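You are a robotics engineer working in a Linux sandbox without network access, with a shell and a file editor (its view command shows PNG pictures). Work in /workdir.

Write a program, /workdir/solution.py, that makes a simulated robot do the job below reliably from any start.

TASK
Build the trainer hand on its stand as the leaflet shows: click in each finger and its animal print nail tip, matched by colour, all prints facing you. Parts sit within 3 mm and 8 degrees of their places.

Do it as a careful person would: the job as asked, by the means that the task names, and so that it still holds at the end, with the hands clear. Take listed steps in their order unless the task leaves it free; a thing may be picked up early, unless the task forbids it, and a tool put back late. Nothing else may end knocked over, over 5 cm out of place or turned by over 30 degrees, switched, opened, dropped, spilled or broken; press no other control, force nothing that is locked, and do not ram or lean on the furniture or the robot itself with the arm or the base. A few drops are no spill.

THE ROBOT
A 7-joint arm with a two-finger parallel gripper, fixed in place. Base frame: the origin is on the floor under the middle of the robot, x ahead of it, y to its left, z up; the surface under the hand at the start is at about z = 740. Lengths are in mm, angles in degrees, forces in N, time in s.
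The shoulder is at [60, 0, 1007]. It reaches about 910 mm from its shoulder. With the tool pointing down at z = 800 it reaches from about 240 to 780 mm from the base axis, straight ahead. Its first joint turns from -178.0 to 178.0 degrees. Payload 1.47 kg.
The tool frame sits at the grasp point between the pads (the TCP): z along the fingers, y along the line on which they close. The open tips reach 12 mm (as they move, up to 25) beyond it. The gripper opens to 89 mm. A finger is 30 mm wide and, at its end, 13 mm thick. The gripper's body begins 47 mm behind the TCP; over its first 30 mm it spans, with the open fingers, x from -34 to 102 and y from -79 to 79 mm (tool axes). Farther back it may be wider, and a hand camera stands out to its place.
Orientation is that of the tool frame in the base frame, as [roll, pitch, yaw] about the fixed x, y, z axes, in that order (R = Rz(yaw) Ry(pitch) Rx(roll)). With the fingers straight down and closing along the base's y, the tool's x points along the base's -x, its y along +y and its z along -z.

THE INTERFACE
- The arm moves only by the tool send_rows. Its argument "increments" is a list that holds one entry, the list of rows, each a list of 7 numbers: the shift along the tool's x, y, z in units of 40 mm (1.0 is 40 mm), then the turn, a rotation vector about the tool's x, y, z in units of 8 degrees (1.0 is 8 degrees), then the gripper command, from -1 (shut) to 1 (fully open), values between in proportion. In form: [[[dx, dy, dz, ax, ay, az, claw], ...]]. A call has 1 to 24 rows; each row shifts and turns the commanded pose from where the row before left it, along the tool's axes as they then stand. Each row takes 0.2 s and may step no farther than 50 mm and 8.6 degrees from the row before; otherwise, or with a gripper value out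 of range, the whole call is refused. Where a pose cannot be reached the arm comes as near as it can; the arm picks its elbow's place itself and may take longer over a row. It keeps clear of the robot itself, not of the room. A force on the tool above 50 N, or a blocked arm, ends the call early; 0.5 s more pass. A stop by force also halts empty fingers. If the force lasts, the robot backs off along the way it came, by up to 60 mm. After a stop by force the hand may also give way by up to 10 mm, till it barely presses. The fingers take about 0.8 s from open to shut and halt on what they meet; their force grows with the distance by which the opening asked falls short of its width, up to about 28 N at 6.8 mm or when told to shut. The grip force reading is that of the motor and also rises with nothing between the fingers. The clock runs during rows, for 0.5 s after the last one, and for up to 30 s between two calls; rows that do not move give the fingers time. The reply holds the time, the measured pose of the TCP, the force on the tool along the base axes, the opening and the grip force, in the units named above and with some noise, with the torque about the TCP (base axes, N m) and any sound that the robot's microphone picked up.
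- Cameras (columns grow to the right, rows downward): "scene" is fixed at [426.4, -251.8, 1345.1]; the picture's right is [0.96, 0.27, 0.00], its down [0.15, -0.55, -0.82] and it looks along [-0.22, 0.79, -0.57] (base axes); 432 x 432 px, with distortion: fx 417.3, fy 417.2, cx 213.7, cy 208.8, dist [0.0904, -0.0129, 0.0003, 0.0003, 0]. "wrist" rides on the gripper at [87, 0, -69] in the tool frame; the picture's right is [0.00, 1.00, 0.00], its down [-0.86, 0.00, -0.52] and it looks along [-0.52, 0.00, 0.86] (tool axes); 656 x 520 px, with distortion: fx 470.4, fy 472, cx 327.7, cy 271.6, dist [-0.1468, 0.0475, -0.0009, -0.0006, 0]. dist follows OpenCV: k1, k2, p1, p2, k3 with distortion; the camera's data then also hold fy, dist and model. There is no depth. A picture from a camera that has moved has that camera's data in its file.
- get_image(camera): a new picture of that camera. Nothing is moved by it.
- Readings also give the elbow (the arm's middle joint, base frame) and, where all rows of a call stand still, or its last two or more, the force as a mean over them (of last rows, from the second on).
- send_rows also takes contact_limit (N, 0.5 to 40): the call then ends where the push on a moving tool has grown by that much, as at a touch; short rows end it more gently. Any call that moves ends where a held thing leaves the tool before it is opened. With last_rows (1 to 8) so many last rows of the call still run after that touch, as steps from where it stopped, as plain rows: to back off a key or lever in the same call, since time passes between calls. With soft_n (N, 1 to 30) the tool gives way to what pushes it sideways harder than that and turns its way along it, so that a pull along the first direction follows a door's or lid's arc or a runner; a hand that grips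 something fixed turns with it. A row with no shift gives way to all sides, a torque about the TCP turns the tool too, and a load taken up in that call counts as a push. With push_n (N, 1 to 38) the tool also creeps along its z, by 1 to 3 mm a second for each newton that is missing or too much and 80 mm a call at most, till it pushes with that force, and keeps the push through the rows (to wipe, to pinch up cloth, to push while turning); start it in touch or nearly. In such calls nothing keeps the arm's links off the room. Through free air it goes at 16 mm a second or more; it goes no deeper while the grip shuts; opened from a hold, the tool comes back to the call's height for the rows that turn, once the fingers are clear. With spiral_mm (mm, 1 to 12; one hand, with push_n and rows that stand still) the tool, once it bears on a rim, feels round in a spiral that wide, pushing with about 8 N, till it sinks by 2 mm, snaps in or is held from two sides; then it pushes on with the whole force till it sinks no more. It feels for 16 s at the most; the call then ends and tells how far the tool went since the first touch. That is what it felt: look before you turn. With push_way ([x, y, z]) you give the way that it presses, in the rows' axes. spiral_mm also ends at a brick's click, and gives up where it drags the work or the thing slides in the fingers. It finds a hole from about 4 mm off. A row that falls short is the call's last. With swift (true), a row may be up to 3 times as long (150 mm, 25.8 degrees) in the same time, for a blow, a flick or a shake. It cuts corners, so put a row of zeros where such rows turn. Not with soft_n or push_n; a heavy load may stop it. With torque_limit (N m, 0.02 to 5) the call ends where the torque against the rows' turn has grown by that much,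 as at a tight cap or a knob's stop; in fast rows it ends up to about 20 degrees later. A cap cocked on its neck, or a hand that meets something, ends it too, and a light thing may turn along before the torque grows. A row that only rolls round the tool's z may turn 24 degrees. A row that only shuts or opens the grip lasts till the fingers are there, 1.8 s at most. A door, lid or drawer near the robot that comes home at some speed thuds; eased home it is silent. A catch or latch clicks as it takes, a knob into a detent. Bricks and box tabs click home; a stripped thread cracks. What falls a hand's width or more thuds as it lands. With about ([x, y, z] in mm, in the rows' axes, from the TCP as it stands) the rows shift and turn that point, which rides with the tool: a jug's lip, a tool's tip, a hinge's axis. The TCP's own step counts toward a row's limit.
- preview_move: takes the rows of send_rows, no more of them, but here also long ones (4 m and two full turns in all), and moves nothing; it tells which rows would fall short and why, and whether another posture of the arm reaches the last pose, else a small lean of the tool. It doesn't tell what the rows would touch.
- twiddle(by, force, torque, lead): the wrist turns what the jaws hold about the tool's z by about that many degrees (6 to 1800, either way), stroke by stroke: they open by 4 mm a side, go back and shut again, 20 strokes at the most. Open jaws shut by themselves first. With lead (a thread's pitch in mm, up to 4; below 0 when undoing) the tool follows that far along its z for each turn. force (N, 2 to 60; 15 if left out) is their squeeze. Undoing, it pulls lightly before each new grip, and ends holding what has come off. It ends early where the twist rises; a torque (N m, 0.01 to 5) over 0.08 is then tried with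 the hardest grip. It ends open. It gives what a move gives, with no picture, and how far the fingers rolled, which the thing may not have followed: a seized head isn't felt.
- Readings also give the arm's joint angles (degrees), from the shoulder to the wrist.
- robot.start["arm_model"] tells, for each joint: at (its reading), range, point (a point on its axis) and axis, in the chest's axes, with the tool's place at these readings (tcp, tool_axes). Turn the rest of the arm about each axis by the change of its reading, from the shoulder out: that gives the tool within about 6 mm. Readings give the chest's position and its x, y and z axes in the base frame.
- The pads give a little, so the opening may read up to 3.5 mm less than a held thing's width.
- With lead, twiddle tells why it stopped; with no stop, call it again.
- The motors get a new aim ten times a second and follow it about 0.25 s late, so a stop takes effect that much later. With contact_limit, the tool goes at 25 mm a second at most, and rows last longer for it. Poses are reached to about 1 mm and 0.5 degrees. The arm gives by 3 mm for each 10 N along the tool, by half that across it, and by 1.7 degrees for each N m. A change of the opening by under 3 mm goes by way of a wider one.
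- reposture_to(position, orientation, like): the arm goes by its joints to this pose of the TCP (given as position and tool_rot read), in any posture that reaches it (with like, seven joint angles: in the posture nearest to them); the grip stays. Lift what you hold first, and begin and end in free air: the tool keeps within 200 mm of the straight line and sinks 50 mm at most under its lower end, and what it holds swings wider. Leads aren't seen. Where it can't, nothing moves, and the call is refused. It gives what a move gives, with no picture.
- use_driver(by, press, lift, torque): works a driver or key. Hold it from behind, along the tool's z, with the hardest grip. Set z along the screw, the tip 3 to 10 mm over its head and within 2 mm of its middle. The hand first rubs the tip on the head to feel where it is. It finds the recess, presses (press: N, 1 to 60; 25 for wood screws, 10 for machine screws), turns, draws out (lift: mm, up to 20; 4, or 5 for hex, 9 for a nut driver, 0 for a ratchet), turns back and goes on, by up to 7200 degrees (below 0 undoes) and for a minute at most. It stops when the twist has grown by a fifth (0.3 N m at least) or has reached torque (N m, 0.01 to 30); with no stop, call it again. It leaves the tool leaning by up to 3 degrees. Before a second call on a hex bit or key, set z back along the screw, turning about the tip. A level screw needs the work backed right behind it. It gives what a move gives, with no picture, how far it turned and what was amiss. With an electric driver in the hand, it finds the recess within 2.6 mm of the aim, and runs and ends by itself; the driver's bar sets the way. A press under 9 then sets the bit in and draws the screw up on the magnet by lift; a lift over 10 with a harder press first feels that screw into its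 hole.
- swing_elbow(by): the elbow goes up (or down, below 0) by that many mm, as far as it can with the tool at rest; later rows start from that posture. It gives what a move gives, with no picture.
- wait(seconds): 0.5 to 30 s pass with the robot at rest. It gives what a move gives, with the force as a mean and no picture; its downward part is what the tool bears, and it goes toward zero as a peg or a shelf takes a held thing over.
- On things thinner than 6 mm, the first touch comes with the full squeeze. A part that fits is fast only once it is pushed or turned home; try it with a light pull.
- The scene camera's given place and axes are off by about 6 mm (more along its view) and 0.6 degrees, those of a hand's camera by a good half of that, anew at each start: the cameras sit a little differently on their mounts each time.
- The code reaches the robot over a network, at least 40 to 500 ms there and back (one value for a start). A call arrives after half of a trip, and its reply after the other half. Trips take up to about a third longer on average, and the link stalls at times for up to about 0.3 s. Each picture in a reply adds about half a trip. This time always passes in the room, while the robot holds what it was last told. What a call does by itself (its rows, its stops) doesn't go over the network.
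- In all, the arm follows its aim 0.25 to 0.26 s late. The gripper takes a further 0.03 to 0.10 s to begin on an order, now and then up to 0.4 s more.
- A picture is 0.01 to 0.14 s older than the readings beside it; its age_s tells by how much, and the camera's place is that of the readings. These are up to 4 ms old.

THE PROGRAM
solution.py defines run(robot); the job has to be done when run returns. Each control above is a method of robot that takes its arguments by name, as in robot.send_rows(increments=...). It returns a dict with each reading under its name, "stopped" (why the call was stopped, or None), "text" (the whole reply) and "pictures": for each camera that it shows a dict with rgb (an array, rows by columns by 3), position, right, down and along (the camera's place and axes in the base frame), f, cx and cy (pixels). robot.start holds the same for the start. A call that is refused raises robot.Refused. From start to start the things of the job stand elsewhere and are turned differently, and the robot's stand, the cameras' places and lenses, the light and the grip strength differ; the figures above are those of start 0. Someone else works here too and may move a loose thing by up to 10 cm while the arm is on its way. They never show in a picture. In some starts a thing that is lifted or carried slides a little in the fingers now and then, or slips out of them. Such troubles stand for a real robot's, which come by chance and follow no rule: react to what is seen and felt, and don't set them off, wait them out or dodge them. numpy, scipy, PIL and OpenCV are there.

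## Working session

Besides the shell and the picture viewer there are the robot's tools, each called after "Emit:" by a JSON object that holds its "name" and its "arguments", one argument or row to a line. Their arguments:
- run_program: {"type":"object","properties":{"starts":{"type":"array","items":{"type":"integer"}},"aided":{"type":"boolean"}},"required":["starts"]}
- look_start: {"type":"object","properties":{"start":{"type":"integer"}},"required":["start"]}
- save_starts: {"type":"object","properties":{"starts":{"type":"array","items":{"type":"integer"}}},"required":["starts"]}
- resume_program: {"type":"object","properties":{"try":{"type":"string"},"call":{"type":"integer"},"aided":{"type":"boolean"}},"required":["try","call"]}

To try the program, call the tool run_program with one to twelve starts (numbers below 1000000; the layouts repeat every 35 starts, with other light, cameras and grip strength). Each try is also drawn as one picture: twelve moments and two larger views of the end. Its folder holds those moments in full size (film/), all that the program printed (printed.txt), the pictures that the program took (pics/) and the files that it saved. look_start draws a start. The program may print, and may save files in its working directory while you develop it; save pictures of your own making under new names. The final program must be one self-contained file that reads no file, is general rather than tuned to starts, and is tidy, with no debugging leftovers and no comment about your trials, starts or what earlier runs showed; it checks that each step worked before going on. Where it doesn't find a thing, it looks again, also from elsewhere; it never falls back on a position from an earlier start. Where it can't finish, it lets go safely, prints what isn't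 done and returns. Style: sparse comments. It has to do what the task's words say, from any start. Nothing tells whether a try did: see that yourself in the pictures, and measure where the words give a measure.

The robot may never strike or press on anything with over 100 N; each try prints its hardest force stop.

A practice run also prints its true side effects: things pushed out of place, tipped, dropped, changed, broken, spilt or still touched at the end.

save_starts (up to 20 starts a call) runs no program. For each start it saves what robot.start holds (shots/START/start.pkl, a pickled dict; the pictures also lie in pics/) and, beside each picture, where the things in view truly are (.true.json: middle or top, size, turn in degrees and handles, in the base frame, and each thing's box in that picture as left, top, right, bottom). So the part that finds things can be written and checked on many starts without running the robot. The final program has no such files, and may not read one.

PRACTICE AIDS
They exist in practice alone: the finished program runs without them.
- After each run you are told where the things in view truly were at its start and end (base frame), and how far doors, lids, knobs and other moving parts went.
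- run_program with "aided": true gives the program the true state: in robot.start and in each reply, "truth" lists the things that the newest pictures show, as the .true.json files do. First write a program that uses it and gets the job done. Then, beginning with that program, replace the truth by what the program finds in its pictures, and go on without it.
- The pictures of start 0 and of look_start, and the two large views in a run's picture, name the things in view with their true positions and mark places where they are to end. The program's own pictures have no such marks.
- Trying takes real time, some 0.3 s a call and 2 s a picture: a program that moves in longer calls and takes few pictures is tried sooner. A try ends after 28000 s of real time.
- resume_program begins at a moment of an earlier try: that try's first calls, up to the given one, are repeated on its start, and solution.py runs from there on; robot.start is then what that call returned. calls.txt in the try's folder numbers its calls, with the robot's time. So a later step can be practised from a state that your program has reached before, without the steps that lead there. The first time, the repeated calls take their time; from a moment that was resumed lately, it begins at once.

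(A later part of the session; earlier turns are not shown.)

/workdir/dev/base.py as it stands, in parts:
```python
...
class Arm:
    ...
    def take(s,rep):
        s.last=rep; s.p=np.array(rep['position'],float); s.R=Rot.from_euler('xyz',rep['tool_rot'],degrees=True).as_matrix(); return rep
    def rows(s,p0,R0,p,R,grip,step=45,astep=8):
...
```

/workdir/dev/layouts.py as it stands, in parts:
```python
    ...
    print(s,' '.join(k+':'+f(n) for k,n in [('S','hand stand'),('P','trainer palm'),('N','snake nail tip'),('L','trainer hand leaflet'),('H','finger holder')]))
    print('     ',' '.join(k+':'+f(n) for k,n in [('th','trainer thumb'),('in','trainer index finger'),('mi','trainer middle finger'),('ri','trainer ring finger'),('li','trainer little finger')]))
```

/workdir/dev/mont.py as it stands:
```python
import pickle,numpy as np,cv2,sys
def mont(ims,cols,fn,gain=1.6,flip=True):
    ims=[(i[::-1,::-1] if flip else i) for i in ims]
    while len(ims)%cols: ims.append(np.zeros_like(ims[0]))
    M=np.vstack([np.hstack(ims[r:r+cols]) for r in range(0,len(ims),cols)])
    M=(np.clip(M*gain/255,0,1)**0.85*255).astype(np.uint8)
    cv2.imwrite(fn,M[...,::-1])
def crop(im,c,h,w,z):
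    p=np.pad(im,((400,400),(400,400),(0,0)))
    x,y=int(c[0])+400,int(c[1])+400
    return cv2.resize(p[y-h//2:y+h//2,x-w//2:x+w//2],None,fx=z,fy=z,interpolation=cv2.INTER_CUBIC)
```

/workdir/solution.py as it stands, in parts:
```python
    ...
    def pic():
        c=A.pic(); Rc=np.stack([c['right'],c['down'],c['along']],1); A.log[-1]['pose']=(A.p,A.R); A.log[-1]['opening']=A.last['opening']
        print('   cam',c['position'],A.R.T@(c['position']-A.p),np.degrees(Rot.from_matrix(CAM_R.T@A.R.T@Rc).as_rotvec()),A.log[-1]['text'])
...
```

```bash
cd /workdir; cat > dev/vis.py <<'E'
import numpy as np, cv2
from scipy.spatial.transform import Rotation as Rot
SKIN,YELLOW,WHITE,ORANGE,GREEN,PINK,PEG,DARK,STEEL,HOLE=range(10)
def unit(v):
    v=np.asarray(v,float); return v/np.linalg.norm(v,axis=-1,keepdims=True)
def pose(p=(0,0,0),R=None):
    T=np.eye(4); T[:3,3]=p
    if R is not None: T[:3,:3]=R
    return T
def turn(axis,deg): return Rot.from_rotvec(unit(axis)*np.radians(deg)).as_matrix()
def rz(d): return turn([0,0,1],d)
def twist(x): return pose(x[:3],Rot.from_rotvec(np.radians(x[3:6])).as_matrix())
def apply(T,P): return np.asarray(P)@T[:3,:3].T+T[:3,3]
inv=np.linalg.inv

class View:
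    mount=np.zeros(7)
    def __init__(s,pic):
        s.rgb=pic['rgb']; s.h,s.w=s.rgb.shape[:2]
        s.given=pose(pic['position'],Rot.from_matrix(np.stack([pic['right'],pic['down'],pic['along']],1)).as_matrix())
        s.f=np.array([pic['f'],pic.get('fy',pic['f'])]); s.c=np.array([pic['cx'],pic['cy']]); s.dist=np.array(pic.get('dist',np.zeros(5)),float)
        s.img=cv2.GaussianBlur(s.rgb.astype(np.float32),(0,0),0.6)
    def T(s,m=None):
        return s.given@twist(View.mount if m is None else m)
    def pix(s,Xc,m=None):
        m=View.mount if m is None else m
        n=Xc[...,:2]/np.maximum(Xc[...,2:],1); x,y=n[...,0],n[...,1]; r=np.minimum(x*x+y*y,1.5); k1,k2,p1,p2,k3=s.dist
        g=1+r*(k1+r*(k2+r*k3))
        return np.stack([x*g+2*p1*x*y+p2*(r+2*x*x),y*g+p1*(r+2*y*y)+2*p2*x*y],-1)*s.f*(1+m[6]/100)+s.c
    def project(s,X,m=None): return s.pix(apply(inv(s.T(m)),X),m)

class Mesh:
    def __init__(s): s.V=np.zeros((0,3)); s.F=np.zeros((0,3),int); s.M=np.zeros(0,int); s.G=np.zeros(0,int)
    def loft(s,rings,mats,groups=None):
        """rings: anticlockwise seen from above, running up the outside"""
        rings=np.array(rings,float); k,n=rings.shape[:2]; o=len(s.V)
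        a=o+np.arange(k-1)[:,None]*n+np.arange(n); b=o+np.arange(k-1)[:,None]*n+(np.arange(n)+1)%n
        F=np.stack([np.stack([a,b,b+n],-1),np.stack([a,b+n,a+n],-1)],2).reshape(-1,3)
        s.V=np.vstack([s.V,rings.reshape(-1,3)]); s.F=np.vstack([s.F,F])
        s.M=np.r_[s.M,np.repeat(np.broadcast_to(mats,k-1),2*n)]
        s.G=np.r_[s.G,np.repeat(np.broadcast_to(0 if groups is None else groups,k-1),2*n)]
        return s
    def done(s,crease=40):
        _,first,idx=np.unique(np.round(s.V,4),axis=0,return_index=True,return_inverse=True)
        F=first[idx.ravel()][s.F]
        N=np.cross(s.V[F[:,1]]-s.V[F[:,0]],s.V[F[:,2]]-s.V[F[:,0]]); ok=np.linalg.norm(N,axis=1)>1e-7
        s.F,s.M,s.G,s.N=F[ok],s.M[ok],s.G[ok],unit(N[ok])
        E=np.sort(np.stack([s.F,np.roll(s.F,-1,1)],-1).reshape(-1,2),1); f=np.repeat(np.arange(len(s.F)),3)
        o=np.lexsort(E.T); E,f=E[o],f[o]; pair=np.flatnonzero((E[1:]==E[:-1]).all(1))
        s.E=E[pair]; s.EF=np.stack([f[pair],f[pair+1]],1)
        s.sharp=(s.M[s.EF[:,0]]!=s.M[s.EF[:,1]])|((s.N[s.EF[:,0]]*s.N[s.EF[:,1]]).sum(1)<np.cos(np.radians(crease)))
        return s
    def facing(s,eye): return ((eye-s.V[s.F[:,0]])*s.N).sum(1)>0
    def cast(s,Tco,n):
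        """first face hit by each normalised image point, and its depth"""
        X=apply(Tco,s.V); f=np.flatnonzero(s.facing(inv(Tco)[:3,3])&(X[s.F,2].min(1)>5))
        face=np.full(len(n),-1); depth=np.full(len(n),np.inf)
        if not len(f) or not len(n): return face,depth
        z=X[s.F[f],2]; t=X[s.F[f],:2]/z[...,None]; lo,hi=t.min(1),t.max(1)
        i,j=np.nonzero((n[:,None,0]>=lo[:,0])&(n[:,None,0]<=hi[:,0])&(n[:,None,1]>=lo[:,1])&(n[:,None,1]<=hi[:,1]))
        d=t[j]-n[i,None]; a,b=np.roll(d,-1,1),np.roll(d,-2,1)
        w=a[...,0]*b[...,1]-a[...,1]*b[...,0]; w=w/(w.sum(1,keepdims=True)+1e-30)
        ok=(w>=-1e-9).all(1); i,j=i[ok],j[ok]; zz=1/(w[ok]/z[j]).sum(1)
        o=np.argsort(-zz); face[i[o]]=f[j[o]]; depth[i[o]]=zz[o]
        return face,depth

def ellipse(x,y,z,a,b=None,n=32):
    t=(np.arange(n)+0.5)*2*np.pi/n
    return np.stack([x+a*np.cos(t),y+(a if b is None else b)*np.sin(t),np.full(n,z)],1)
def rect(x,y,z,a,b,n=32):
    t=(np.arange(n)+0.5)*2*np.pi/n
    return np.stack([x+a*np.sign(np.cos(t)),y+b*np.sign(np.sin(t)),np.full(n,z)],1)

def outline(view,mesh,T,step=4,others=()):
    Tc=inv(view.T()); Tco=Tc@T; eye=inv(Tco)[:3,3]
    fr=mesh.facing(eye)[mesh.EF]
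    e=np.flatnonzero((fr[:,0]!=fr[:,1])|(mesh.sharp&fr[:,0]))
    X=apply(Tco,mesh.V); X[:,2]=np.maximum(X[:,2],5); n=X[:,:2]/X[:,2:]
    a,b=n[mesh.E[e,0]],n[mesh.E[e,1]]; L=np.linalg.norm(b-a,axis=1)*view.f[0]+1e-9
    c=np.cumsum(L); at=np.arange(step/2,c[-1],step); k=np.searchsorted(c,at); t=1-(c[k]-at)/L[k]; e=e[k]
    A,B=mesh.V[mesh.E[e,0]],mesh.V[mesh.E[e,1]]; P=A+t[:,None]*(B-A)
    Xc=apply(Tco,P); uv=view.pix(Xc); d=unit(view.pix(apply(Tco,P+0.01*(B-A)))-uv+1e-12); nor=np.stack([d[:,1],-d[:,0]],1)
    ok=(uv>4).all(1)&(uv<[view.w-5,view.h-5]).all(1)&(Xc[:,2]>20)
    e,t,P,Xc,uv,nor=e[ok],t[ok],P[ok],Xc[ok],uv[ok],nor[ok]
    q=Xc[:,:2]/Xc[:,2:]; off=nor/view.f[0]
    rays=np.vstack([q-0.3*off,q+0.3*off,q-2*off,q+2*off]); face,z=mesh.cast(Tco,rays)
    mat=np.where(face>=0,mesh.M[face],-1); nrm=mesh.N[face]
    for m,To in others:
        f2,z2=m.cast(Tc@To,rays); near=z2<z; z=np.where(near,z2,z); mat=np.where(near,m.M[f2],mat)
    z=z.reshape(4,-1); mat=mat.reshape(4,-1); nrm=nrm.reshape(4,-1,3)
    seen=(z[:2].max(0)>Xc[:,2]-0.6)&(z[:2].min(0)>Xc[:,2]-3)
    clean=(mat[0]==mat[2])&(mat[1]==mat[3])
    bend=(nrm[2]*nrm[3]).sum(1)<0.8
    ok=seen&clean&((mat[0]!=mat[1])|bend)&(mesh.G[mesh.EF[e]].min(1)>=0)
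    return dict(P=P[ok],uv=uv[ok],nor=nor[ok],mat=mat[:2,ok].T,e=mesh.E[e[ok]],t=t[ok])

def profiles(img,uv,nor,s):
    tan=nor[:,::-1]*[1,-1]; out=0
    for k in(-1,0,1):
        m=(uv[:,None]+s[:,None]*nor[:,None]+k*tan[:,None]).astype(np.float32)
        out=out+cv2.remap(img,m[...,0],m[...,1],cv2.INTER_CUBIC,borderMode=cv2.BORDER_REPLICATE)
    return out/3
def find_edges(view,o,reach):
    s=np.arange(-reach-2,reach+2.01,0.5); p=profiles(view.img,o['uv'],o['nor'],s)
    g=np.linalg.norm(p[:,2:]-p[:,:-2],axis=2); s=s[1:-1]
    peak=np.zeros_like(g,bool); peak[:,1:-1]=(g[:,1:-1]>=g[:,2:])&(g[:,1:-1]>g[:,:-2])
    score=np.sqrt(g)*peak*np.exp(-0.5*(s/reach*1.3)**2)*(abs(s)<=reach)
    k=np.clip(score.argmax(1),1,len(s)-2); i=np.arange(len(k)); a,b,c=g[i,k-1],g[i,k],g[i,k+1]
    d=s[k]+0.25*(a-c)/np.minimum(a-2*b+c,-1e-6)
    w=np.clip((b-2)/8,0,1)*(score[i,k]>0)
    return o['uv']+np.clip(d,-reach,reach)[:,None]*o['nor'],w
E
cat > dev/shape.py <<'E'
import sys; sys.path.insert(0,'/workdir/dev')
from vis import *
from mont import mont,crop
import pickle
np.set_printoptions(suppress=True,precision=2,linewidth=200)
def load(run): 
    import glob
    L=pickle.load(open(glob.glob(f'/workdir/runs/{run}_*/log.pkl')[0],'rb')); V=[]
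    for l in L:
        v=View(l['pictures']['wrist']); v.rep=l; V.append(v)
    return V
def draw(v,os_,z=3,size=None,gain=1.6,c=None):
    uv=np.vstack([o['uv'] for o in os_]); lo,hi=uv.min(0),uv.max(0)
    if c is None: c=((lo+hi)/2).astype(int)
    w,h=size
    im=crop(v.rgb,c,h,w,z); im=(np.clip(im*gain/255,0,1)**0.85*255).astype(np.uint8)
    for p in uv:
        q=(p-(c-np.array([w//2,h//2]))+0.5)*z-0.5
        cv2.circle(im,(int(q[0]*16),int(q[1]*16)),14,(0,255,255),-1,cv2.LINE_AA,4)
    return im
def solve(problem,x0,sig,reaches=(8,6,4,3,2,2,2),verbose=True,step=3):
    """problem(x) -> list of (view, mesh, T, mount)"""
    x=np.array(x0,float); sig=np.array(sig,float); free=np.flatnonzero(sig>0)
    for reach in reaches:
        items=problem(x); O=[]
        for v,m,T,mt in items:
            View.mount=mt; o=outline(v,m if hasattr(m,'E') else m.done(),T,step); o['hit'],o['w']=find_edges(v,o,reach); O.append(o)
        def res(x):
            r=[]
            for (v,m,T,mt),o in zip(problem(x),O):
                P=m.V[o['e'][:,0]]*(1-o['t'][:,None])+m.V[o['e'][:,1]]*o['t'][:,None]
                r.append(((v.project(apply(T,P),mt)-o['hit'])*o['nor']).sum(1))
            return np.concatenate(r)
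        r=res(x); J=np.stack([(res(x+np.eye(len(x))[i]*1e-3)-r)/1e-3 for i in free],1); w0=np.concatenate([o['w'] for o in O]); d=np.zeros(len(free))
        for it in range(8):
            e=r+J@d; w=w0/(1+(e/(reach/4))**2)**2*4
            H=J.T@(J*w[:,None])+np.diag(1/sig[free]**2)
            d=-np.linalg.solve(H,J.T@(w*r)+(x-x0)[free]/sig[free]**2)
        x[free]+=d
        e=r+J@d
    if verbose: print('n',len(r),'median |r|',np.median(abs(e[w0>.5])))
    sd=np.zeros(len(x)); sd[free]=np.sqrt(np.diag(np.linalg.inv(H)))
    O=[]
    for v,m,T,mt in problem(x):
        View.mount=mt; O.append(outline(v,m if hasattr(m,'E') else m.done(),T,step))
    return x,sd,O
E
cat > dev/fit_palm.py <<'E'
from shape import *
V=load('005')[5:12]
def palm(s):
    m=Mesh(); h1,h2,a,b,ch,cd=s[15:21]
    for i,col in enumerate((YELLOW,WHITE,ORANGE,GREEN,PINK)):
        x,z,r=s[i],s[5+i],s[10+i]
        m.loft([ellipse(x,0,z-h2-3,0),ellipse(x,0,z-h2-3,r),ellipse(x,0,z-h2-2.9,r),ellipse(x,0,z-h2,r),ellipse(x,0,z-h1,r),ellipse(x,0,z,r),rect(x,0,z,a+ch,b+ch),rect(x,0,z-cd,a,b),rect(x,0,z-13,a,b),rect(x,0,z-13,0,0)],[SKIN,SKIN,SKIN,col,SKIN,SKIN,SKIN,HOLE,HOLE],[-1,-1,0,0,0,0,0,0,-1])
    return m
def problem(x):
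    m=palm(x[11:]); T=pose([x[7],x[8],x[9]],rz(x[10]))
    return [(v,m,T,x[:7]) for v in V]
if __name__=='__main__':
  for fs in (0,2):
    x0=np.r_[-1.5,0,-7.6,-.5,0,-.9,0, 105,552,740,-65, -47.7,-19.2,2.5,24.6,46.6, 84,121,124,121,118, 11,10,10,10,9.5, 1,7,5,3.7,1,1]
    sig=np.r_[5,5,8,1,1,1,fs, 5,5,5,3, 2,2,0,2,2, 2,2,0,2,2, [1]*5, 1,1,1,1,1,1]
    x,sd,O=solve(problem,x0,sig)
    for a,b in((0,7),(7,11),(11,16),(16,21),(21,26),(26,32)): print(x[a:b],sd[a:b])
  mont([draw(V[k],[O[k]],2.5,(340,200)) for k in (0,1,3,5)],2,'/tmp/a.png',1)
E
cd dev; time python3 fit_palm.py
```

```text
n 4564 median |r| 0.3091983357389874
[-1.55  2.02 -7.46  0.03 -0.02  0.16  0.  ] [0.07 0.07 0.68 0.02 0.02 0.04 0.  ]
[105.04 551.49 739.04 -65.21] [0.01 0.02 0.13 0.04]
[-48.57 -19.47   2.5   24.45  46.35] [0.18 0.08 0.   0.08 0.16]
[ 84.28 121.1  124.   120.92 117.94] [0.13 0.03 0.   0.03 0.03]
[11.28 10.24 10.31 10.04  9.34] [0.04 0.04 0.04 0.04 0.04]
[-0.83  6.19  5.06  3.82  0.    0.  ] [0.02 0.04 0.02 0.02 0.01 0.02]
n 4309 median |r| 0.3113850769029005
[-1.55  1.97 -8.26  0.   -0.03  0.16 -0.17] [0.07 0.07 0.75 0.03 0.02 0.04 0.29]
[105.05 551.48 739.26 -65.21] [0.01 0.02 0.14 0.04]
[-48.84 -19.59   2.5   24.59  46.59] [0.2  0.09 0.   0.09 0.17]
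[ 84.1  121.06 124.   120.91 117.94] [0.15 0.03 0.   0.03 0.04]
[11.33 10.31 10.37 10.11  9.41] [0.05 0.04 0.04 0.04 0.04]
[-0.85  6.22  5.09  3.84  0.    0.  ] [0.02 0.04 0.02 0.02 0.01 0.03]
real	0m7.272s
user	0m8.316s
sys	0m0.522s
```

View /tmp/a.png

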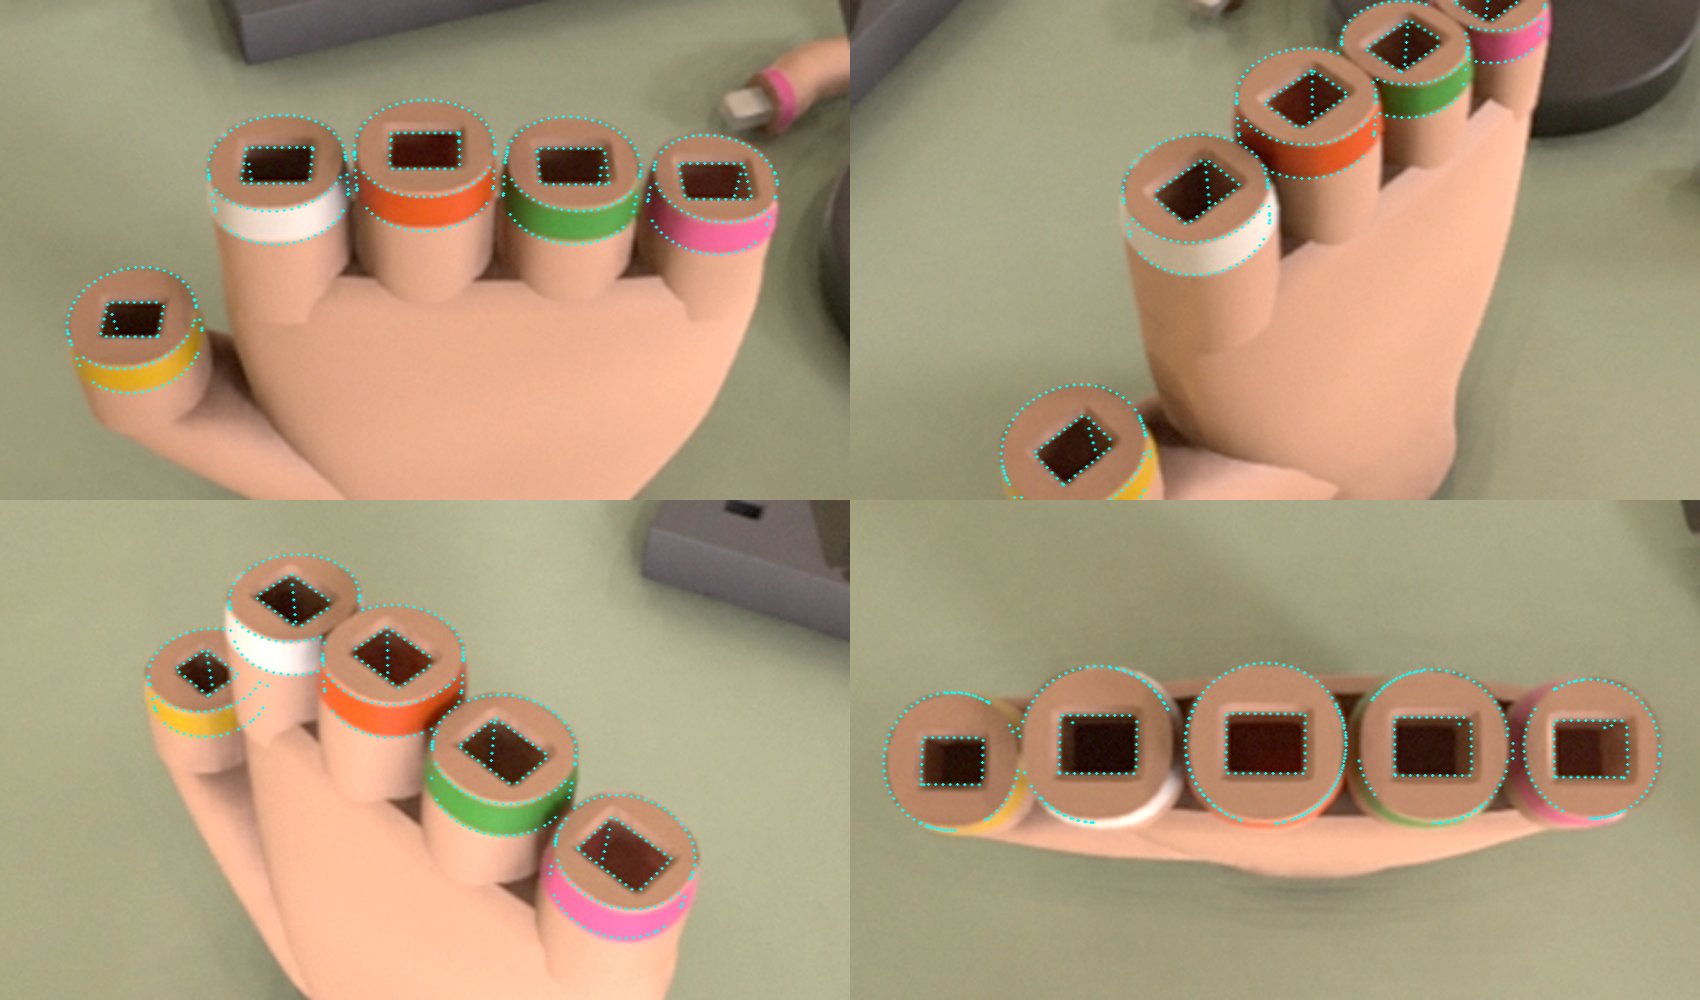

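```bash
cd /workdir/dev; python3 - <<'E'
from shape import *
V=load('006')[3:]
View.mount=np.array([-1.55,2.0,-7.5,0.03,-0.02,0.16,0])
def tip(w): return 12.3+np.sqrt(55**2-(w/2-9)**2)-42.04
def pads(w,s):
    m=Mesh()
    for sg in(-1,1):
        z=tip(w)+s[0]
        m.loft([rect(0,0,z-50,0,0,4)+[0,sg*(w/2+s[2]/2+.5),0],rect(0,sg*(w/2+s[2]/2),z-50,s[1],s[2]/2,4),rect(0,sg*(w/2+s[2]/2),z,s[1],s[2]/2,4),rect(0,sg*(w/2+s[2]/2),z,0,0,4)],DARK)
        m.loft([rect(0,sg*(w/2+6.5),z-50,s[3],6.5,4),rect(0,sg*(w/2+6.5),z-s[4],s[3],6.5,4),rect(0,sg*(w/2+6.5),z-s[4],0,0,4)],DARK)
    return m.done()
ims=[]
for k in (0,2,4):
    v=V[k]; p,R=v.rep['pose']; w=v.rep['opening']
    o=outline(v,pads(w,[0,15,6,10,17]),pose(p,R),4)
    ims.append(draw(v,[o],2.5,(260,240),2.5,c=np.array([[500,430,370][k//2],405])))
mont(ims,3,'/tmp/a.png',1,False)
E
```

```text
(no output)
```

View /tmp/a.png

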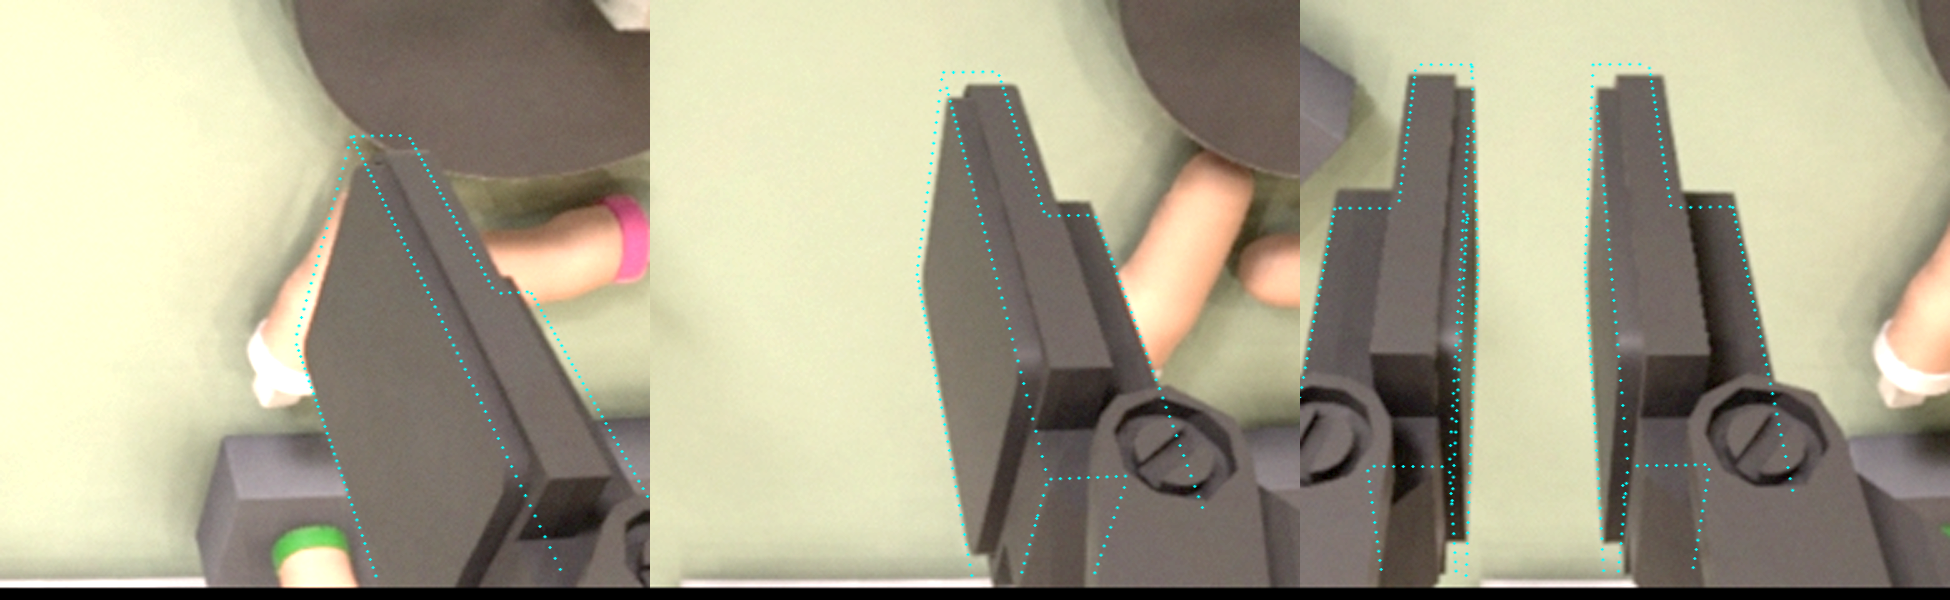

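```bash
cd /workdir/dev; python3 - <<'E'
from shape import *
View.mount=np.zeros(7)
ims=[]
for s in (0,1,4,5,10,11,9,3):
    d=pickle.load(open(f'../shots/{s}/start.pkl','rb')); v=View(d['pictures']['scene'])
    T=pose(d['position'],Rot.from_euler('xyz',d['tool_rot'],degrees=True).as_matrix())
    c=v.project(apply(T,[[10,0,-90]]))[0].astype(int); z=2.4;w,h=200,200
    im=crop(v.rgb,c,h,w,z); im=(np.clip(im*1.6/255,0,1)**0.85*255).astype(np.uint8)
    for (lo,hi),col in zip([([-34,-79,-77],[102,79,-47]),([-75,-25,-135],[-34,25,-80]),([-40,-45,-200],[40,45,-77])],[(0,255,255),(255,255,0),(255,0,255)]):
        C=np.array([[x,y,zz] for x in(lo[0],hi[0]) for y in(lo[1],hi[1]) for zz in (lo[2],hi[2])])
        q=((v.project(apply(T,C))-(c-[w//2,h//2])+.5)*z-.5).astype(int)
        for i in range(8):
            for b in(1,2,4):
                if i&b: cv2.line(im,tuple(q[i]),tuple(q[i-b]),col,1,cv2.LINE_AA)
    ims.append(im)
mont(ims,4,'/tmp/a.png',1,False)
E
```

```text
(no output)
```

View /tmp/a.png

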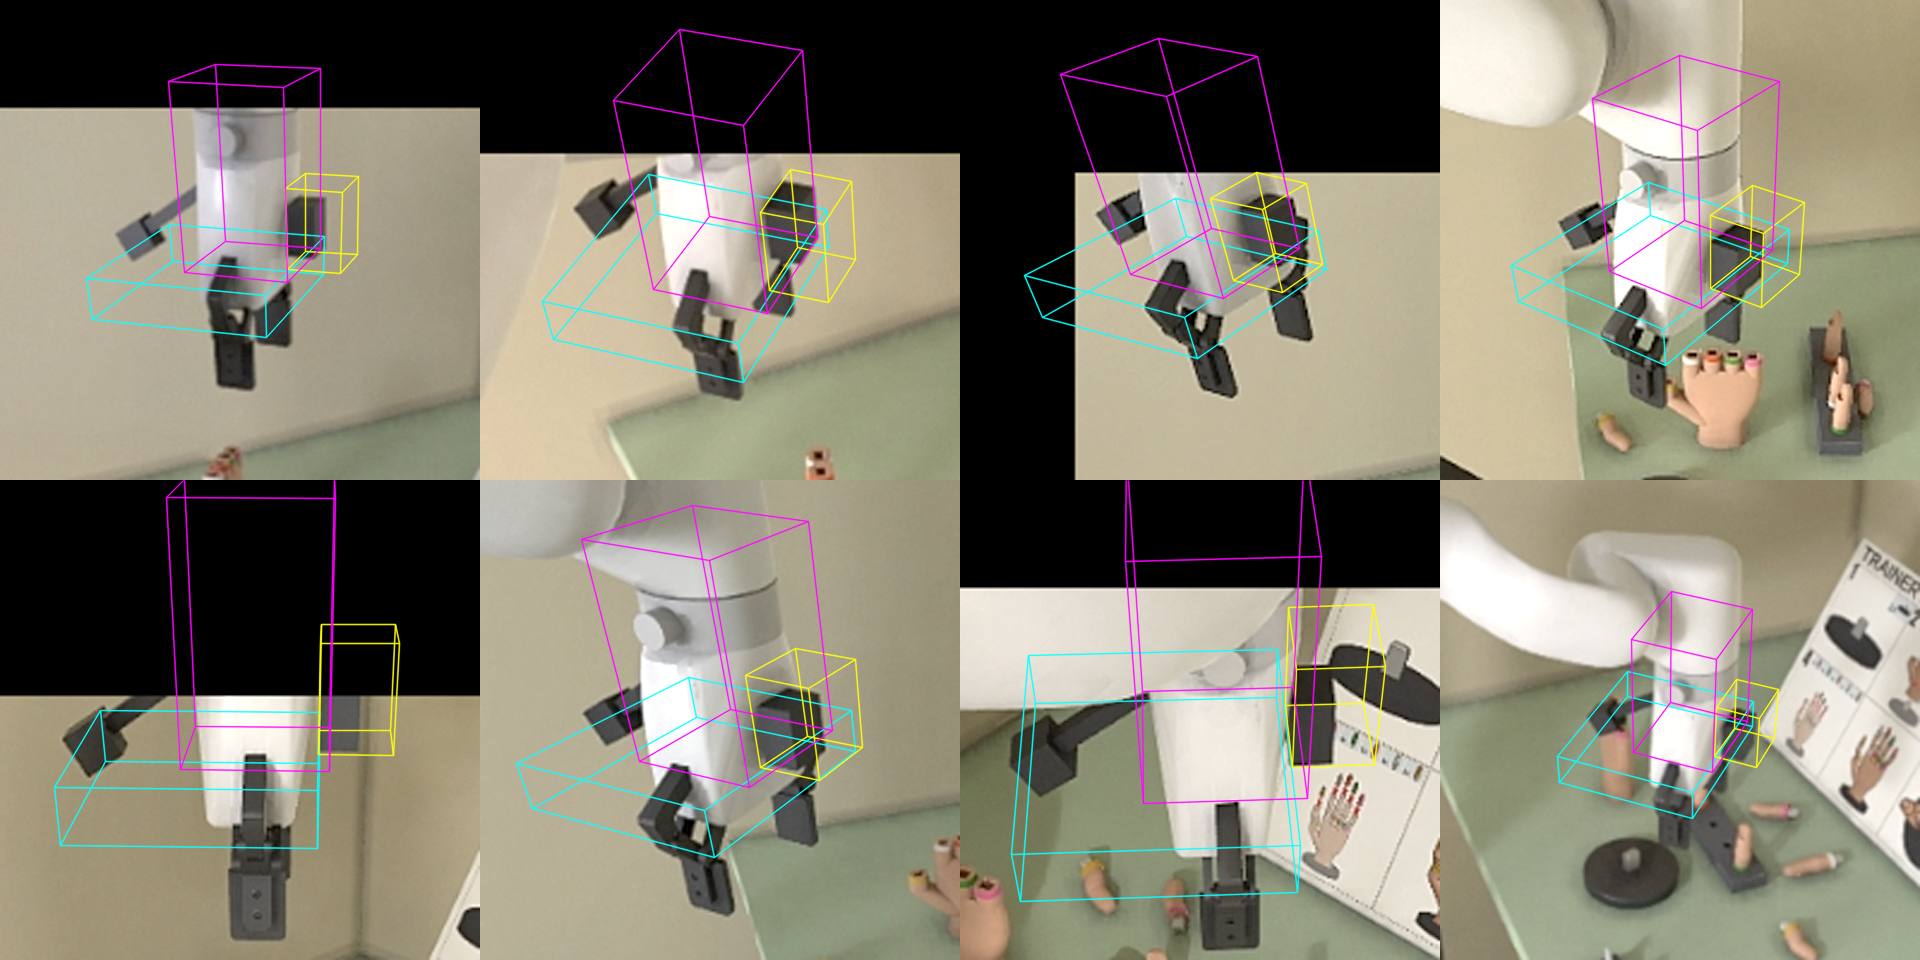

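```bash
cd /workdir/dev; python3 - <<'E'
from shape import *
import json
ims=[]
for name in ('thumb','index finger','little finger'):
  k=0;C=[]
  for s in range(38):
    d=pickle.load(open(f'../shots/{s}/start.pkl','rb'))
    for t in json.load(open(f'../shots/{s}/pics/000_wrist.true.json'))['things']:
        b=t['box']
        if t['name']=='trainer '+name and t['tilt']>0 and b[0]>-5 and b[1]>-5 and b[2]<660 and b[3]<400:
            im=crop(d['pictures']['wrist']['rgb'],((b[0]+b[2])//2,(b[1]+b[3])//2),110,110,2).copy()
            cv2.putText(im,f"{s} t{t['tilt']} y{t['yaw']:.0f}",(3,18),0,0.55,(255,255,255),1); C.append((t['tilt'],im))
  C.sort(key=lambda c:c[0]); print(name,[c[0] for c in C]); C=[c[1] for c in C]
  C=C[:5]+C[5:][-4:]
  ims+=C+[np.zeros_like(C[0])]*(9-len(C))
mont(ims,9,'/tmp/a.png',1.6,False)
E
```

```text
Traceback (most recent call last):
  File "<stdin>", line 9, in <module>
KeyError: 'box'
```

View /tmp/a.png

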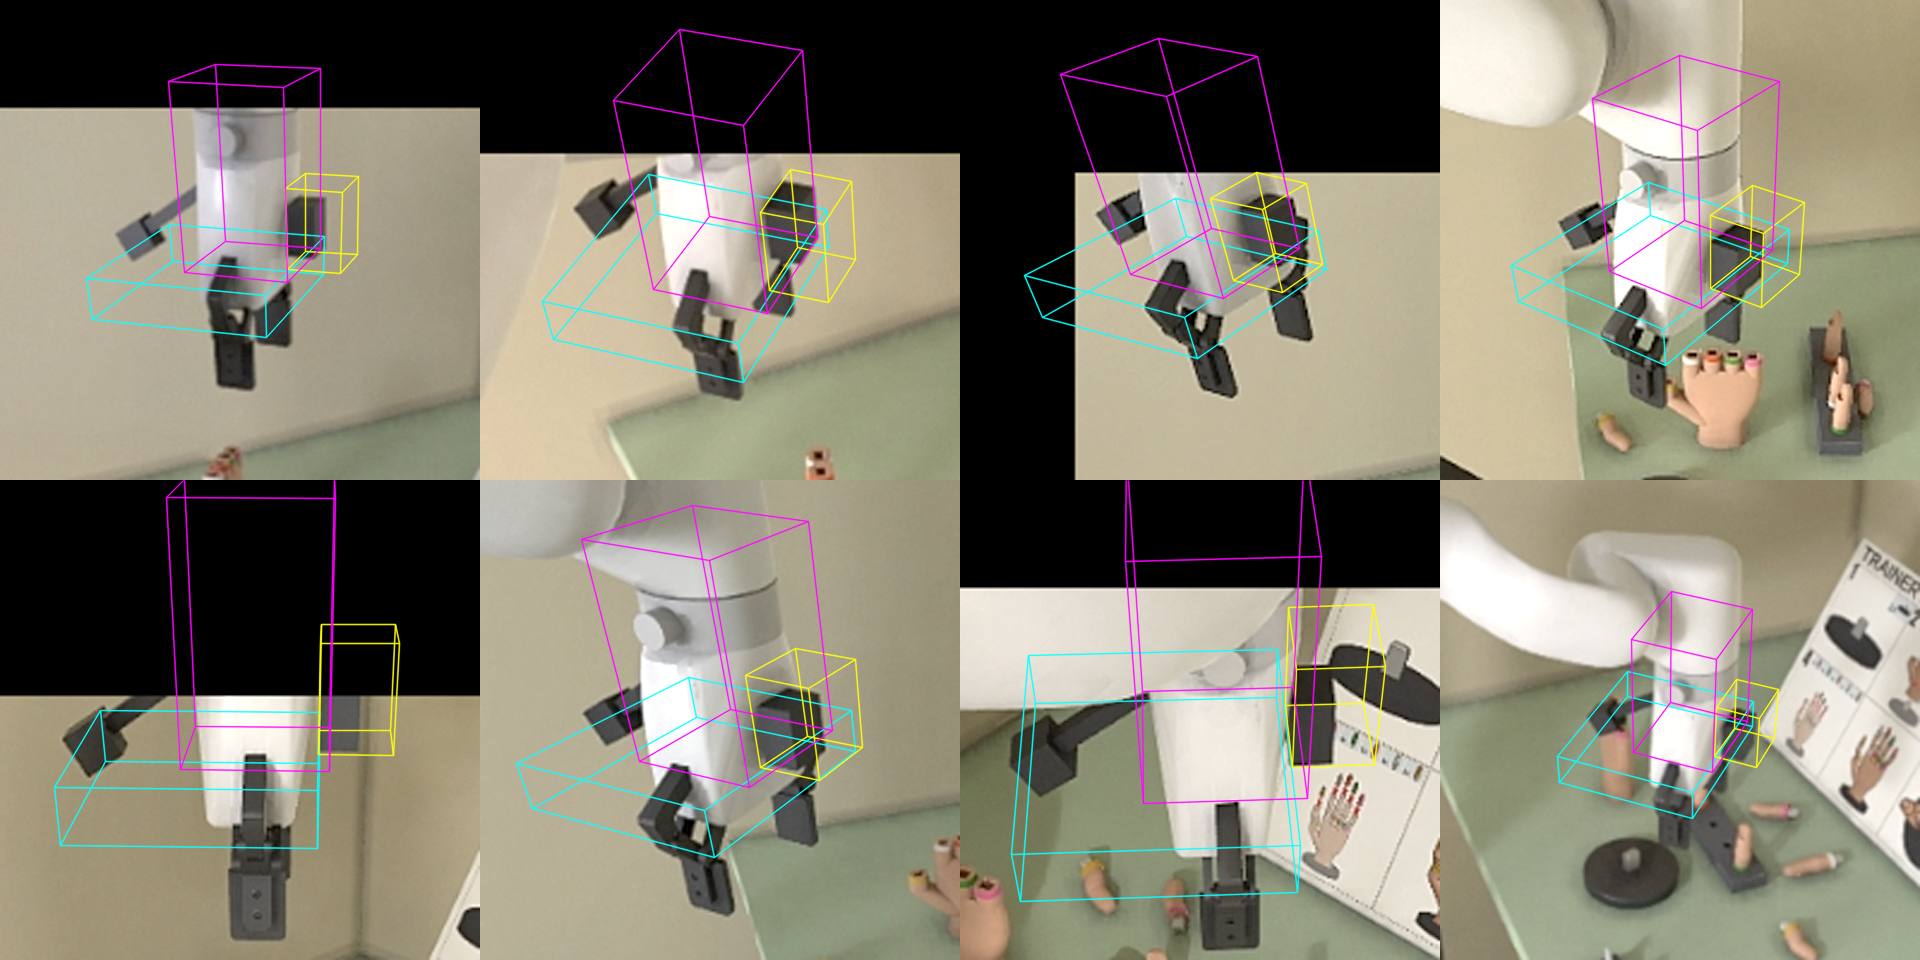

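```bash
cd /workdir; cat > dev/arm.py <<'E'
from vis import *
TABLE=740.0
UP=np.array([0.,0,1])
CAMERA=pose([86.8,0,-69.5],np.array([[0,1,0],[-0.857,0,-0.515],[-0.515,0,0.857]]).T)
CAMERA[:3,:3]=Rot.from_matrix(CAMERA[:3,:3]).as_matrix()@turn([1,0,0],-0.16)
def heading(deg): return np.array([np.cos(np.radians(deg)),np.sin(np.radians(deg)),0.])
def bearing(v): return float(np.degrees(np.arctan2(v[1],v[0])))
def wrap(d): return (d+180)%360-180
def shifted(T,d): return pose(T[:3,3]+d,T[:3,:3])
def angle(A,B): return float(np.degrees(np.arccos(np.clip((np.trace(A[:3,:3].T@B[:3,:3])-1)/2,-1,1))))
def tip_reach(w): return np.sqrt(55**2-(w/2-9)**2)-29.8
def looking(target,az,el,dist):
    a=heading(az)*np.cos(np.radians(el))-UP*np.sin(np.radians(el)); right=heading(az+90)
    return pose(np.asarray(target)-a*dist,np.stack([right,np.cross(a,right),a],1))@inv(CAMERA)

class Kin:
    def __init__(s,start):
        m=start['arm_model']; c=np.array(start['chest position']); A=np.array(start['chest axes']).T
        s.q0=np.radians(m['at']); s.lo,s.hi=np.radians(np.array(m['range'])+[4,-4]).T
        s.lo[3]=np.radians(30); s.hi[3]=np.radians(160)
        s.pt=np.array(m['point'])@A.T+c; s.ax=unit(np.array(m['axis'])@A.T)
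        s.T0=pose(A@m['tcp']+c,Rot.from_matrix(A@np.array(m['tool_axes']).T).as_matrix())
        s.K=np.cross(np.eye(3)[None],s.ax[:,None]); s.K2=s.K@s.K; s.shoulder=s.pt[1]
    def fk(s,q):
        d=(q-s.q0)[:,None,None]; R=np.eye(3)+np.sin(d)*s.K+(1-np.cos(d))*s.K2
        M=np.zeros((7,4,4)); M[:,3,3]=1; M[:,:3,:3]=R; M[:,:3,3]=s.pt-(R@s.pt[...,None])[...,0]
        for i in range(1,7): M[i]=M[i-1]@M[i]
        return M[6]@s.T0,(M[:,:3,:3]@s.pt[...,None])[...,0]+M[:,:3,3],(M[:,:3,:3]@s.ax[...,None])[...,0]
    def track(s,T,q,rounds=40,settle=4):
        q=np.clip(q,s.lo,s.hi)
        for i in range(rounds):
            C,P,A=s.fk(q); e=np.r_[(T[:3,3]-C[:3,3])/300,cv2.Rodrigues(T[:3,:3]@C[:3,:3].T)[0].ravel()]
            if e@e<1e-6 and i>=settle: return q
            J=np.vstack([np.cross(A,C[:3,3]-P).T/300,A.T]); pull=-q*[0,0,0.3,0,0.08,0,0]*(i<settle)
            for _ in range(2):
                d=pull+J.T@np.linalg.solve(J@J.T+2e-4*np.eye(6),e-J@pull)
                stuck=((q<=s.lo)&(d<0))|((q>=s.hi)&(d>0))
                if not stuck.any(): break
                J=J*~stuck; pull=pull*~stuck
            q=np.clip(q+d*min(1,0.5/(np.abs(d).max()+1e-9)),s.lo,s.hi)
        return None
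    def postures(s,T):
        wrist=T[:3,3]-247*T[:3,2]-s.shoulder
        if np.linalg.norm(wrist)>722: return []
        az=bearing(wrist); roll=np.radians(wrap(az-bearing(T[:3,0]*(1-T[2,2])+T[:3,2]*T[2,0])))
        found=[]
        for q7 in [roll]+([roll-np.sign(roll)*2*np.pi] if abs(roll)>2.3 else []):
            q=s.track(T,np.array([np.radians(az),0.4,0,1.7,0,0.9,q7]))
            if q is not None and s.strain(q)<3: found.append(q)
        return sorted(found,key=s.strain)
    def strain(s,q):
        d=np.degrees(q)
        return (d[2]/50)**2+(d[4]/70)**2+(max(0,abs(d[6])-150)/30)**2+(max(0,50-d[3])/20)**2+(max(0,d[3]-145)/15)**2

def hand_boxes(w):
    z=tip_reach(w); B=[]
    for a,b in (([-15.5,w/2,z-40],[15.5,w/2+13,z]),([-19,w/2,z-50],[19,w/2+24,z-28]),([-19,0,-75],[19,max(w/2+35,58),z-45])):
        B+=[(a,b),([a[0],-b[1],a[2]],[b[0],-a[1],b[2]])]
    B+=[([-33,-52,-80],[33,52,-47]),([-40,-56,-175],[40,56,-80]),([70,-18,-105],[110,18,-62]),([30,-10,-125],[80,10,-85]),([-58,-25,-125],[-30,25,-76])]
    B=np.array(B,float); return B.mean(1),(B[:,1]-B[:,0])/2
CORNERS=np.array([[x,y,z] for x in(-1,1) for y in(-1,1) for z in(-1,1)],float)
def hand_gap(T,w,cloud,floor=True):
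    c,h=hand_boxes(w); gap=100.
    if floor: gap=apply(T,c[:,None]+h[:,None]*CORNERS)[...,2].min()-TABLE
    X=(cloud-T[:3,3])@T[:3,:3]; X=X[(X>[-110,-130,-220]).all(1)&(X<[160,130,80]).all(1)]
    if len(X):
        d=np.abs(X[:,None]-c)-h
        gap=min(gap,(np.linalg.norm(np.maximum(d,0),axis=2)+np.minimum(d.max(2),0)).min())
    return gap
def arm_gap(kin,q,cloud):
    T,P,A=kin.fk(q); top=T[:3,3]-247*T[:3,2]; gap=100.
    X=cloud[cloud[:,2]>min(top[2],P[5,2],T[2,3]-150*T[2,2])-130]
    for a,b,r in ((P[5]-330*A[4],P[5],75),(P[5],top,62),(top,T[:3,3]-175*T[:3,2],52)):
        gap=min(gap,min(a[2],b[2])-r-TABLE)
        if len(X):
            t=np.clip((X-a)@(b-a)/((b-a)@(b-a)),0,1); gap=min(gap,np.linalg.norm(X-a-t[:,None]*(b-a),axis=1).min()-r)
    return gap
def box_cloud(lo,hi,step):
    g=np.stack(np.meshgrid(*[np.linspace(a,b,int((b-a)/step)+2) for a,b in zip(lo,hi)]),-1).reshape(-1,3)
    return g[(np.isclose(g,lo)|np.isclose(g,hi)).any(1)]

def between(A,B,extra=0.,step=40,astep=8):
    """Poses from A to B: straight, the tool's axis swung the short way, its roll with extra whole turns."""
    swing=np.cross(A[:3,2],B[:3,2]); swing=swing/(np.linalg.norm(swing)+1e-12)*np.arctan2(np.linalg.norm(swing),A[:3,2]@B[:3,2])
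    roll=bearing(((Rot.from_rotvec(swing).as_matrix()@A[:3,:3]).T@B[:3,:3])[:,0])+extra
    d=B[:3,3]-A[:3,3]; n=max(1,int(np.ceil(max(np.linalg.norm(d)/step,np.hypot(roll,np.degrees(np.linalg.norm(swing)))/astep))))
    return [pose(A[:3,3]+d*t,Rot.from_rotvec(swing*t).as_matrix()@A[:3,:3]@rz(roll*t)) for t in np.arange(1,n+1)/n]

class Arm:
    def __init__(s,robot):
        s.robot=robot; s.kin=Kin(robot.start); s.take(robot.start); s.aim=s.T.copy(); s.claw=1.0; s.log=[]
    def take(s,r):
        s.last=r; s.T=pose(r['position'],Rot.from_euler('xyz',r['tool_rot'],degrees=True).as_matrix()); s.q=np.radians(r['joint angles']); s.opening=r['opening']
        return r
    def follow(s,path,**kw):
        for i in range(0,len(path),24):
            rows=[]
            for T in path[i:i+24]:
                D=inv(s.aim)@T; s.aim=T
                rows.append([float(x) for x in np.r_[D[:3,3]/40,np.degrees(Rot.from_matrix(D[:3,:3]).as_rotvec())/8,s.claw]])
            r=s.take(s.robot.send_rows(increments=[rows],**kw))
            short=any(k.startswith('out of reach') for k in r)
            if r['stopped'] or short:
                if short: print('SHORT',[r[k] for k in r if k.startswith('out of reach')],r['joint angles'])
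                s.aim=s.T.copy(); return False
        return True
    def line(s,T,step=40,astep=8,**kw): return s.follow(between(s.aim,T,0,step,astep),**kw)
    def within_reach(s,T):
        d=T[:3,3]-247*T[:3,2]-s.kin.shoulder; r=np.hypot(*d[:2]); far=np.sqrt(max(670**2-d[2]**2,1)); near=np.sqrt(max(340**2-d[2]**2,200**2))
        return shifted(T,np.r_[d[:2],0]/r*(np.clip(r,near,far)-r))
    def route(s,goal,cloud,held=None,over=0):
        w=max(s.opening,(s.claw+1)*44.5); kin=s.kin
        def gap(T,q):
            g=min(hand_gap(T,w,cloud),arm_gap(kin,q,cloud))
            if held is not None:
                X=apply(T,held); near=cloud[np.linalg.norm(cloud-X.mean(0),axis=1)<130]; g=min(g,X[:,2].min()-TABLE)
                if len(near): g=min(g,np.linalg.norm(near[:,None]-X,axis=2).min()-3)
            return g
        ends=kin.postures(goal)
        if not ends: return None
        g0,g1=gap(s.aim,s.q),gap(goal,ends[0]); best=None
        for lift in (0,40,80,130,190,260):
            low=min(s.aim[2,3],goal[2,3]); z=max(low+lift,over)
            A,B=[s.within_reach(shifted(T,UP*(z-T[2,3]))) if z>T[2,3] else T for T in (s.aim,goal)]
            for extra in (0,360,-360):
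                mid=between(A,B,extra); turned=sum(bearing((inv(a)@b)[:,0]) for a,b in zip([A]+mid,mid))
                guess=np.degrees(s.q[6])+turned+bearing(B[:3,3]-kin.shoulder)-bearing(A[:3,3]-kin.shoulder)
                if min(abs(guess-np.degrees(e[6])) for e in ends)>150: continue
                if lift or over: mid=[s.within_reach(T) for T in mid[:-1]]+[B]
                path=[s.aim]
                for T in [A]+mid+[goal]:
                    if not np.allclose(T,path[-1]): path+=between(path[-1],T,0,45,8.3)
                q=s.q; slack=100
                for T in path[1:]:
                    q=kin.track(T,q,12,2)
                    if q is None: break
                    need=min(22,g0+0.25*np.linalg.norm(T[:3,3]-s.aim[:3,3]),g1+0.25*np.linalg.norm(T[:3,3]-goal[:3,3]))-3
                    if gap(T,q)<need: q=None; break
                if q is not None and kin.strain(q)<kin.strain(ends[0])+1.5: return path[1:]
        return None
    def picture(s,cam='wrist'):
        r=s.robot.get_image(camera=cam); r['pose']=(s.T[:3,3],s.T[:3,:3]); r['opening']=s.opening; s.log.append(r)
        return View(r['pictures'][cam])
E
cat > dev/collect.py <<'E'
from arm import *
import pickle,time
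np.set_printoptions(suppress=True,precision=2,linewidth=200)
def truth_cloud(T):
    C=[]
    for n,t in T.items():
        h=np.array(t['size'])/2
        if t['tilt']>30: h=h[[0,2,1]]
        X=box_cloud(-h,h,8 if h.max()<150 else 20)
        if 'leaflet' in n: X=X[X[:,2]<(X[:,1]+h[1])/h[1]*h[2]*1.3-h[2]+15]
        C.append(X@rz(t['yaw']).T+t['centre'])
    return np.vstack(C)
def run(robot,close=True):
    t0=time.time()
    A=Arm(robot); T={t['name']:t for t in robot.start['truth']}
    def visit(G,tag):
        cloud=truth_cloud(T); Q=A.kin.postures(G)
        if not Q or hand_gap(G,89,cloud)<10 or arm_gap(A.kin,Q[0],cloud)<10: return False
        t=time.time(); path=A.route(G,cloud); t=time.time()-t
        if path is None: print('no route',tag); return False
        ok=A.follow(path+[G]*2)
        print(tag,len(path),ok,'%.2f'%t,np.degrees(Q[0]).round(),A.last['joint angles'],A.T[:3,3]-G[:3,3])
        A.picture(); A.log[-1]['tag']=tag
        T.update({t['name']:t for t in A.log[-1]['truth']})
        return True
    for az in (20,45,70,92):
        visit(looking(heading(az)*560+[0,0,TABLE],az+180,88,450),('survey',az))
    if close:
      for n in ['trainer palm','hand stand','trainer thumb','trainer index finger','trainer little finger','trainer middle finger','trainer ring finger','snake nail tip']:
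        t=T[n]; c=np.array(t['centre']); 
        if 'palm' in n: c=c+[0,0,40]
        if 'stand' in n: c=c+[0,0,10]
        for az in (t['yaw']+np.arange(0,360,90 if 'stand' in n or 'nail' in n or 'middle' in n or 'ring' in n else 60)):
            for el in (35,50,65,80):
                if 'palm' in n and az%120>60 and el<60: continue
                if visit(looking(c,az,el,185 if 'palm' in n else 140),(n,az,el)): break
    print('wall',time.time()-t0,A.last['clock'],time.time())
    pickle.dump(A.log,open('log.pkl','wb'))
E
cat > solution.py <<'E'
import sys; sys.path.insert(0,'/workdir/dev')
from collect import run
E
```

```text
(no output)
```

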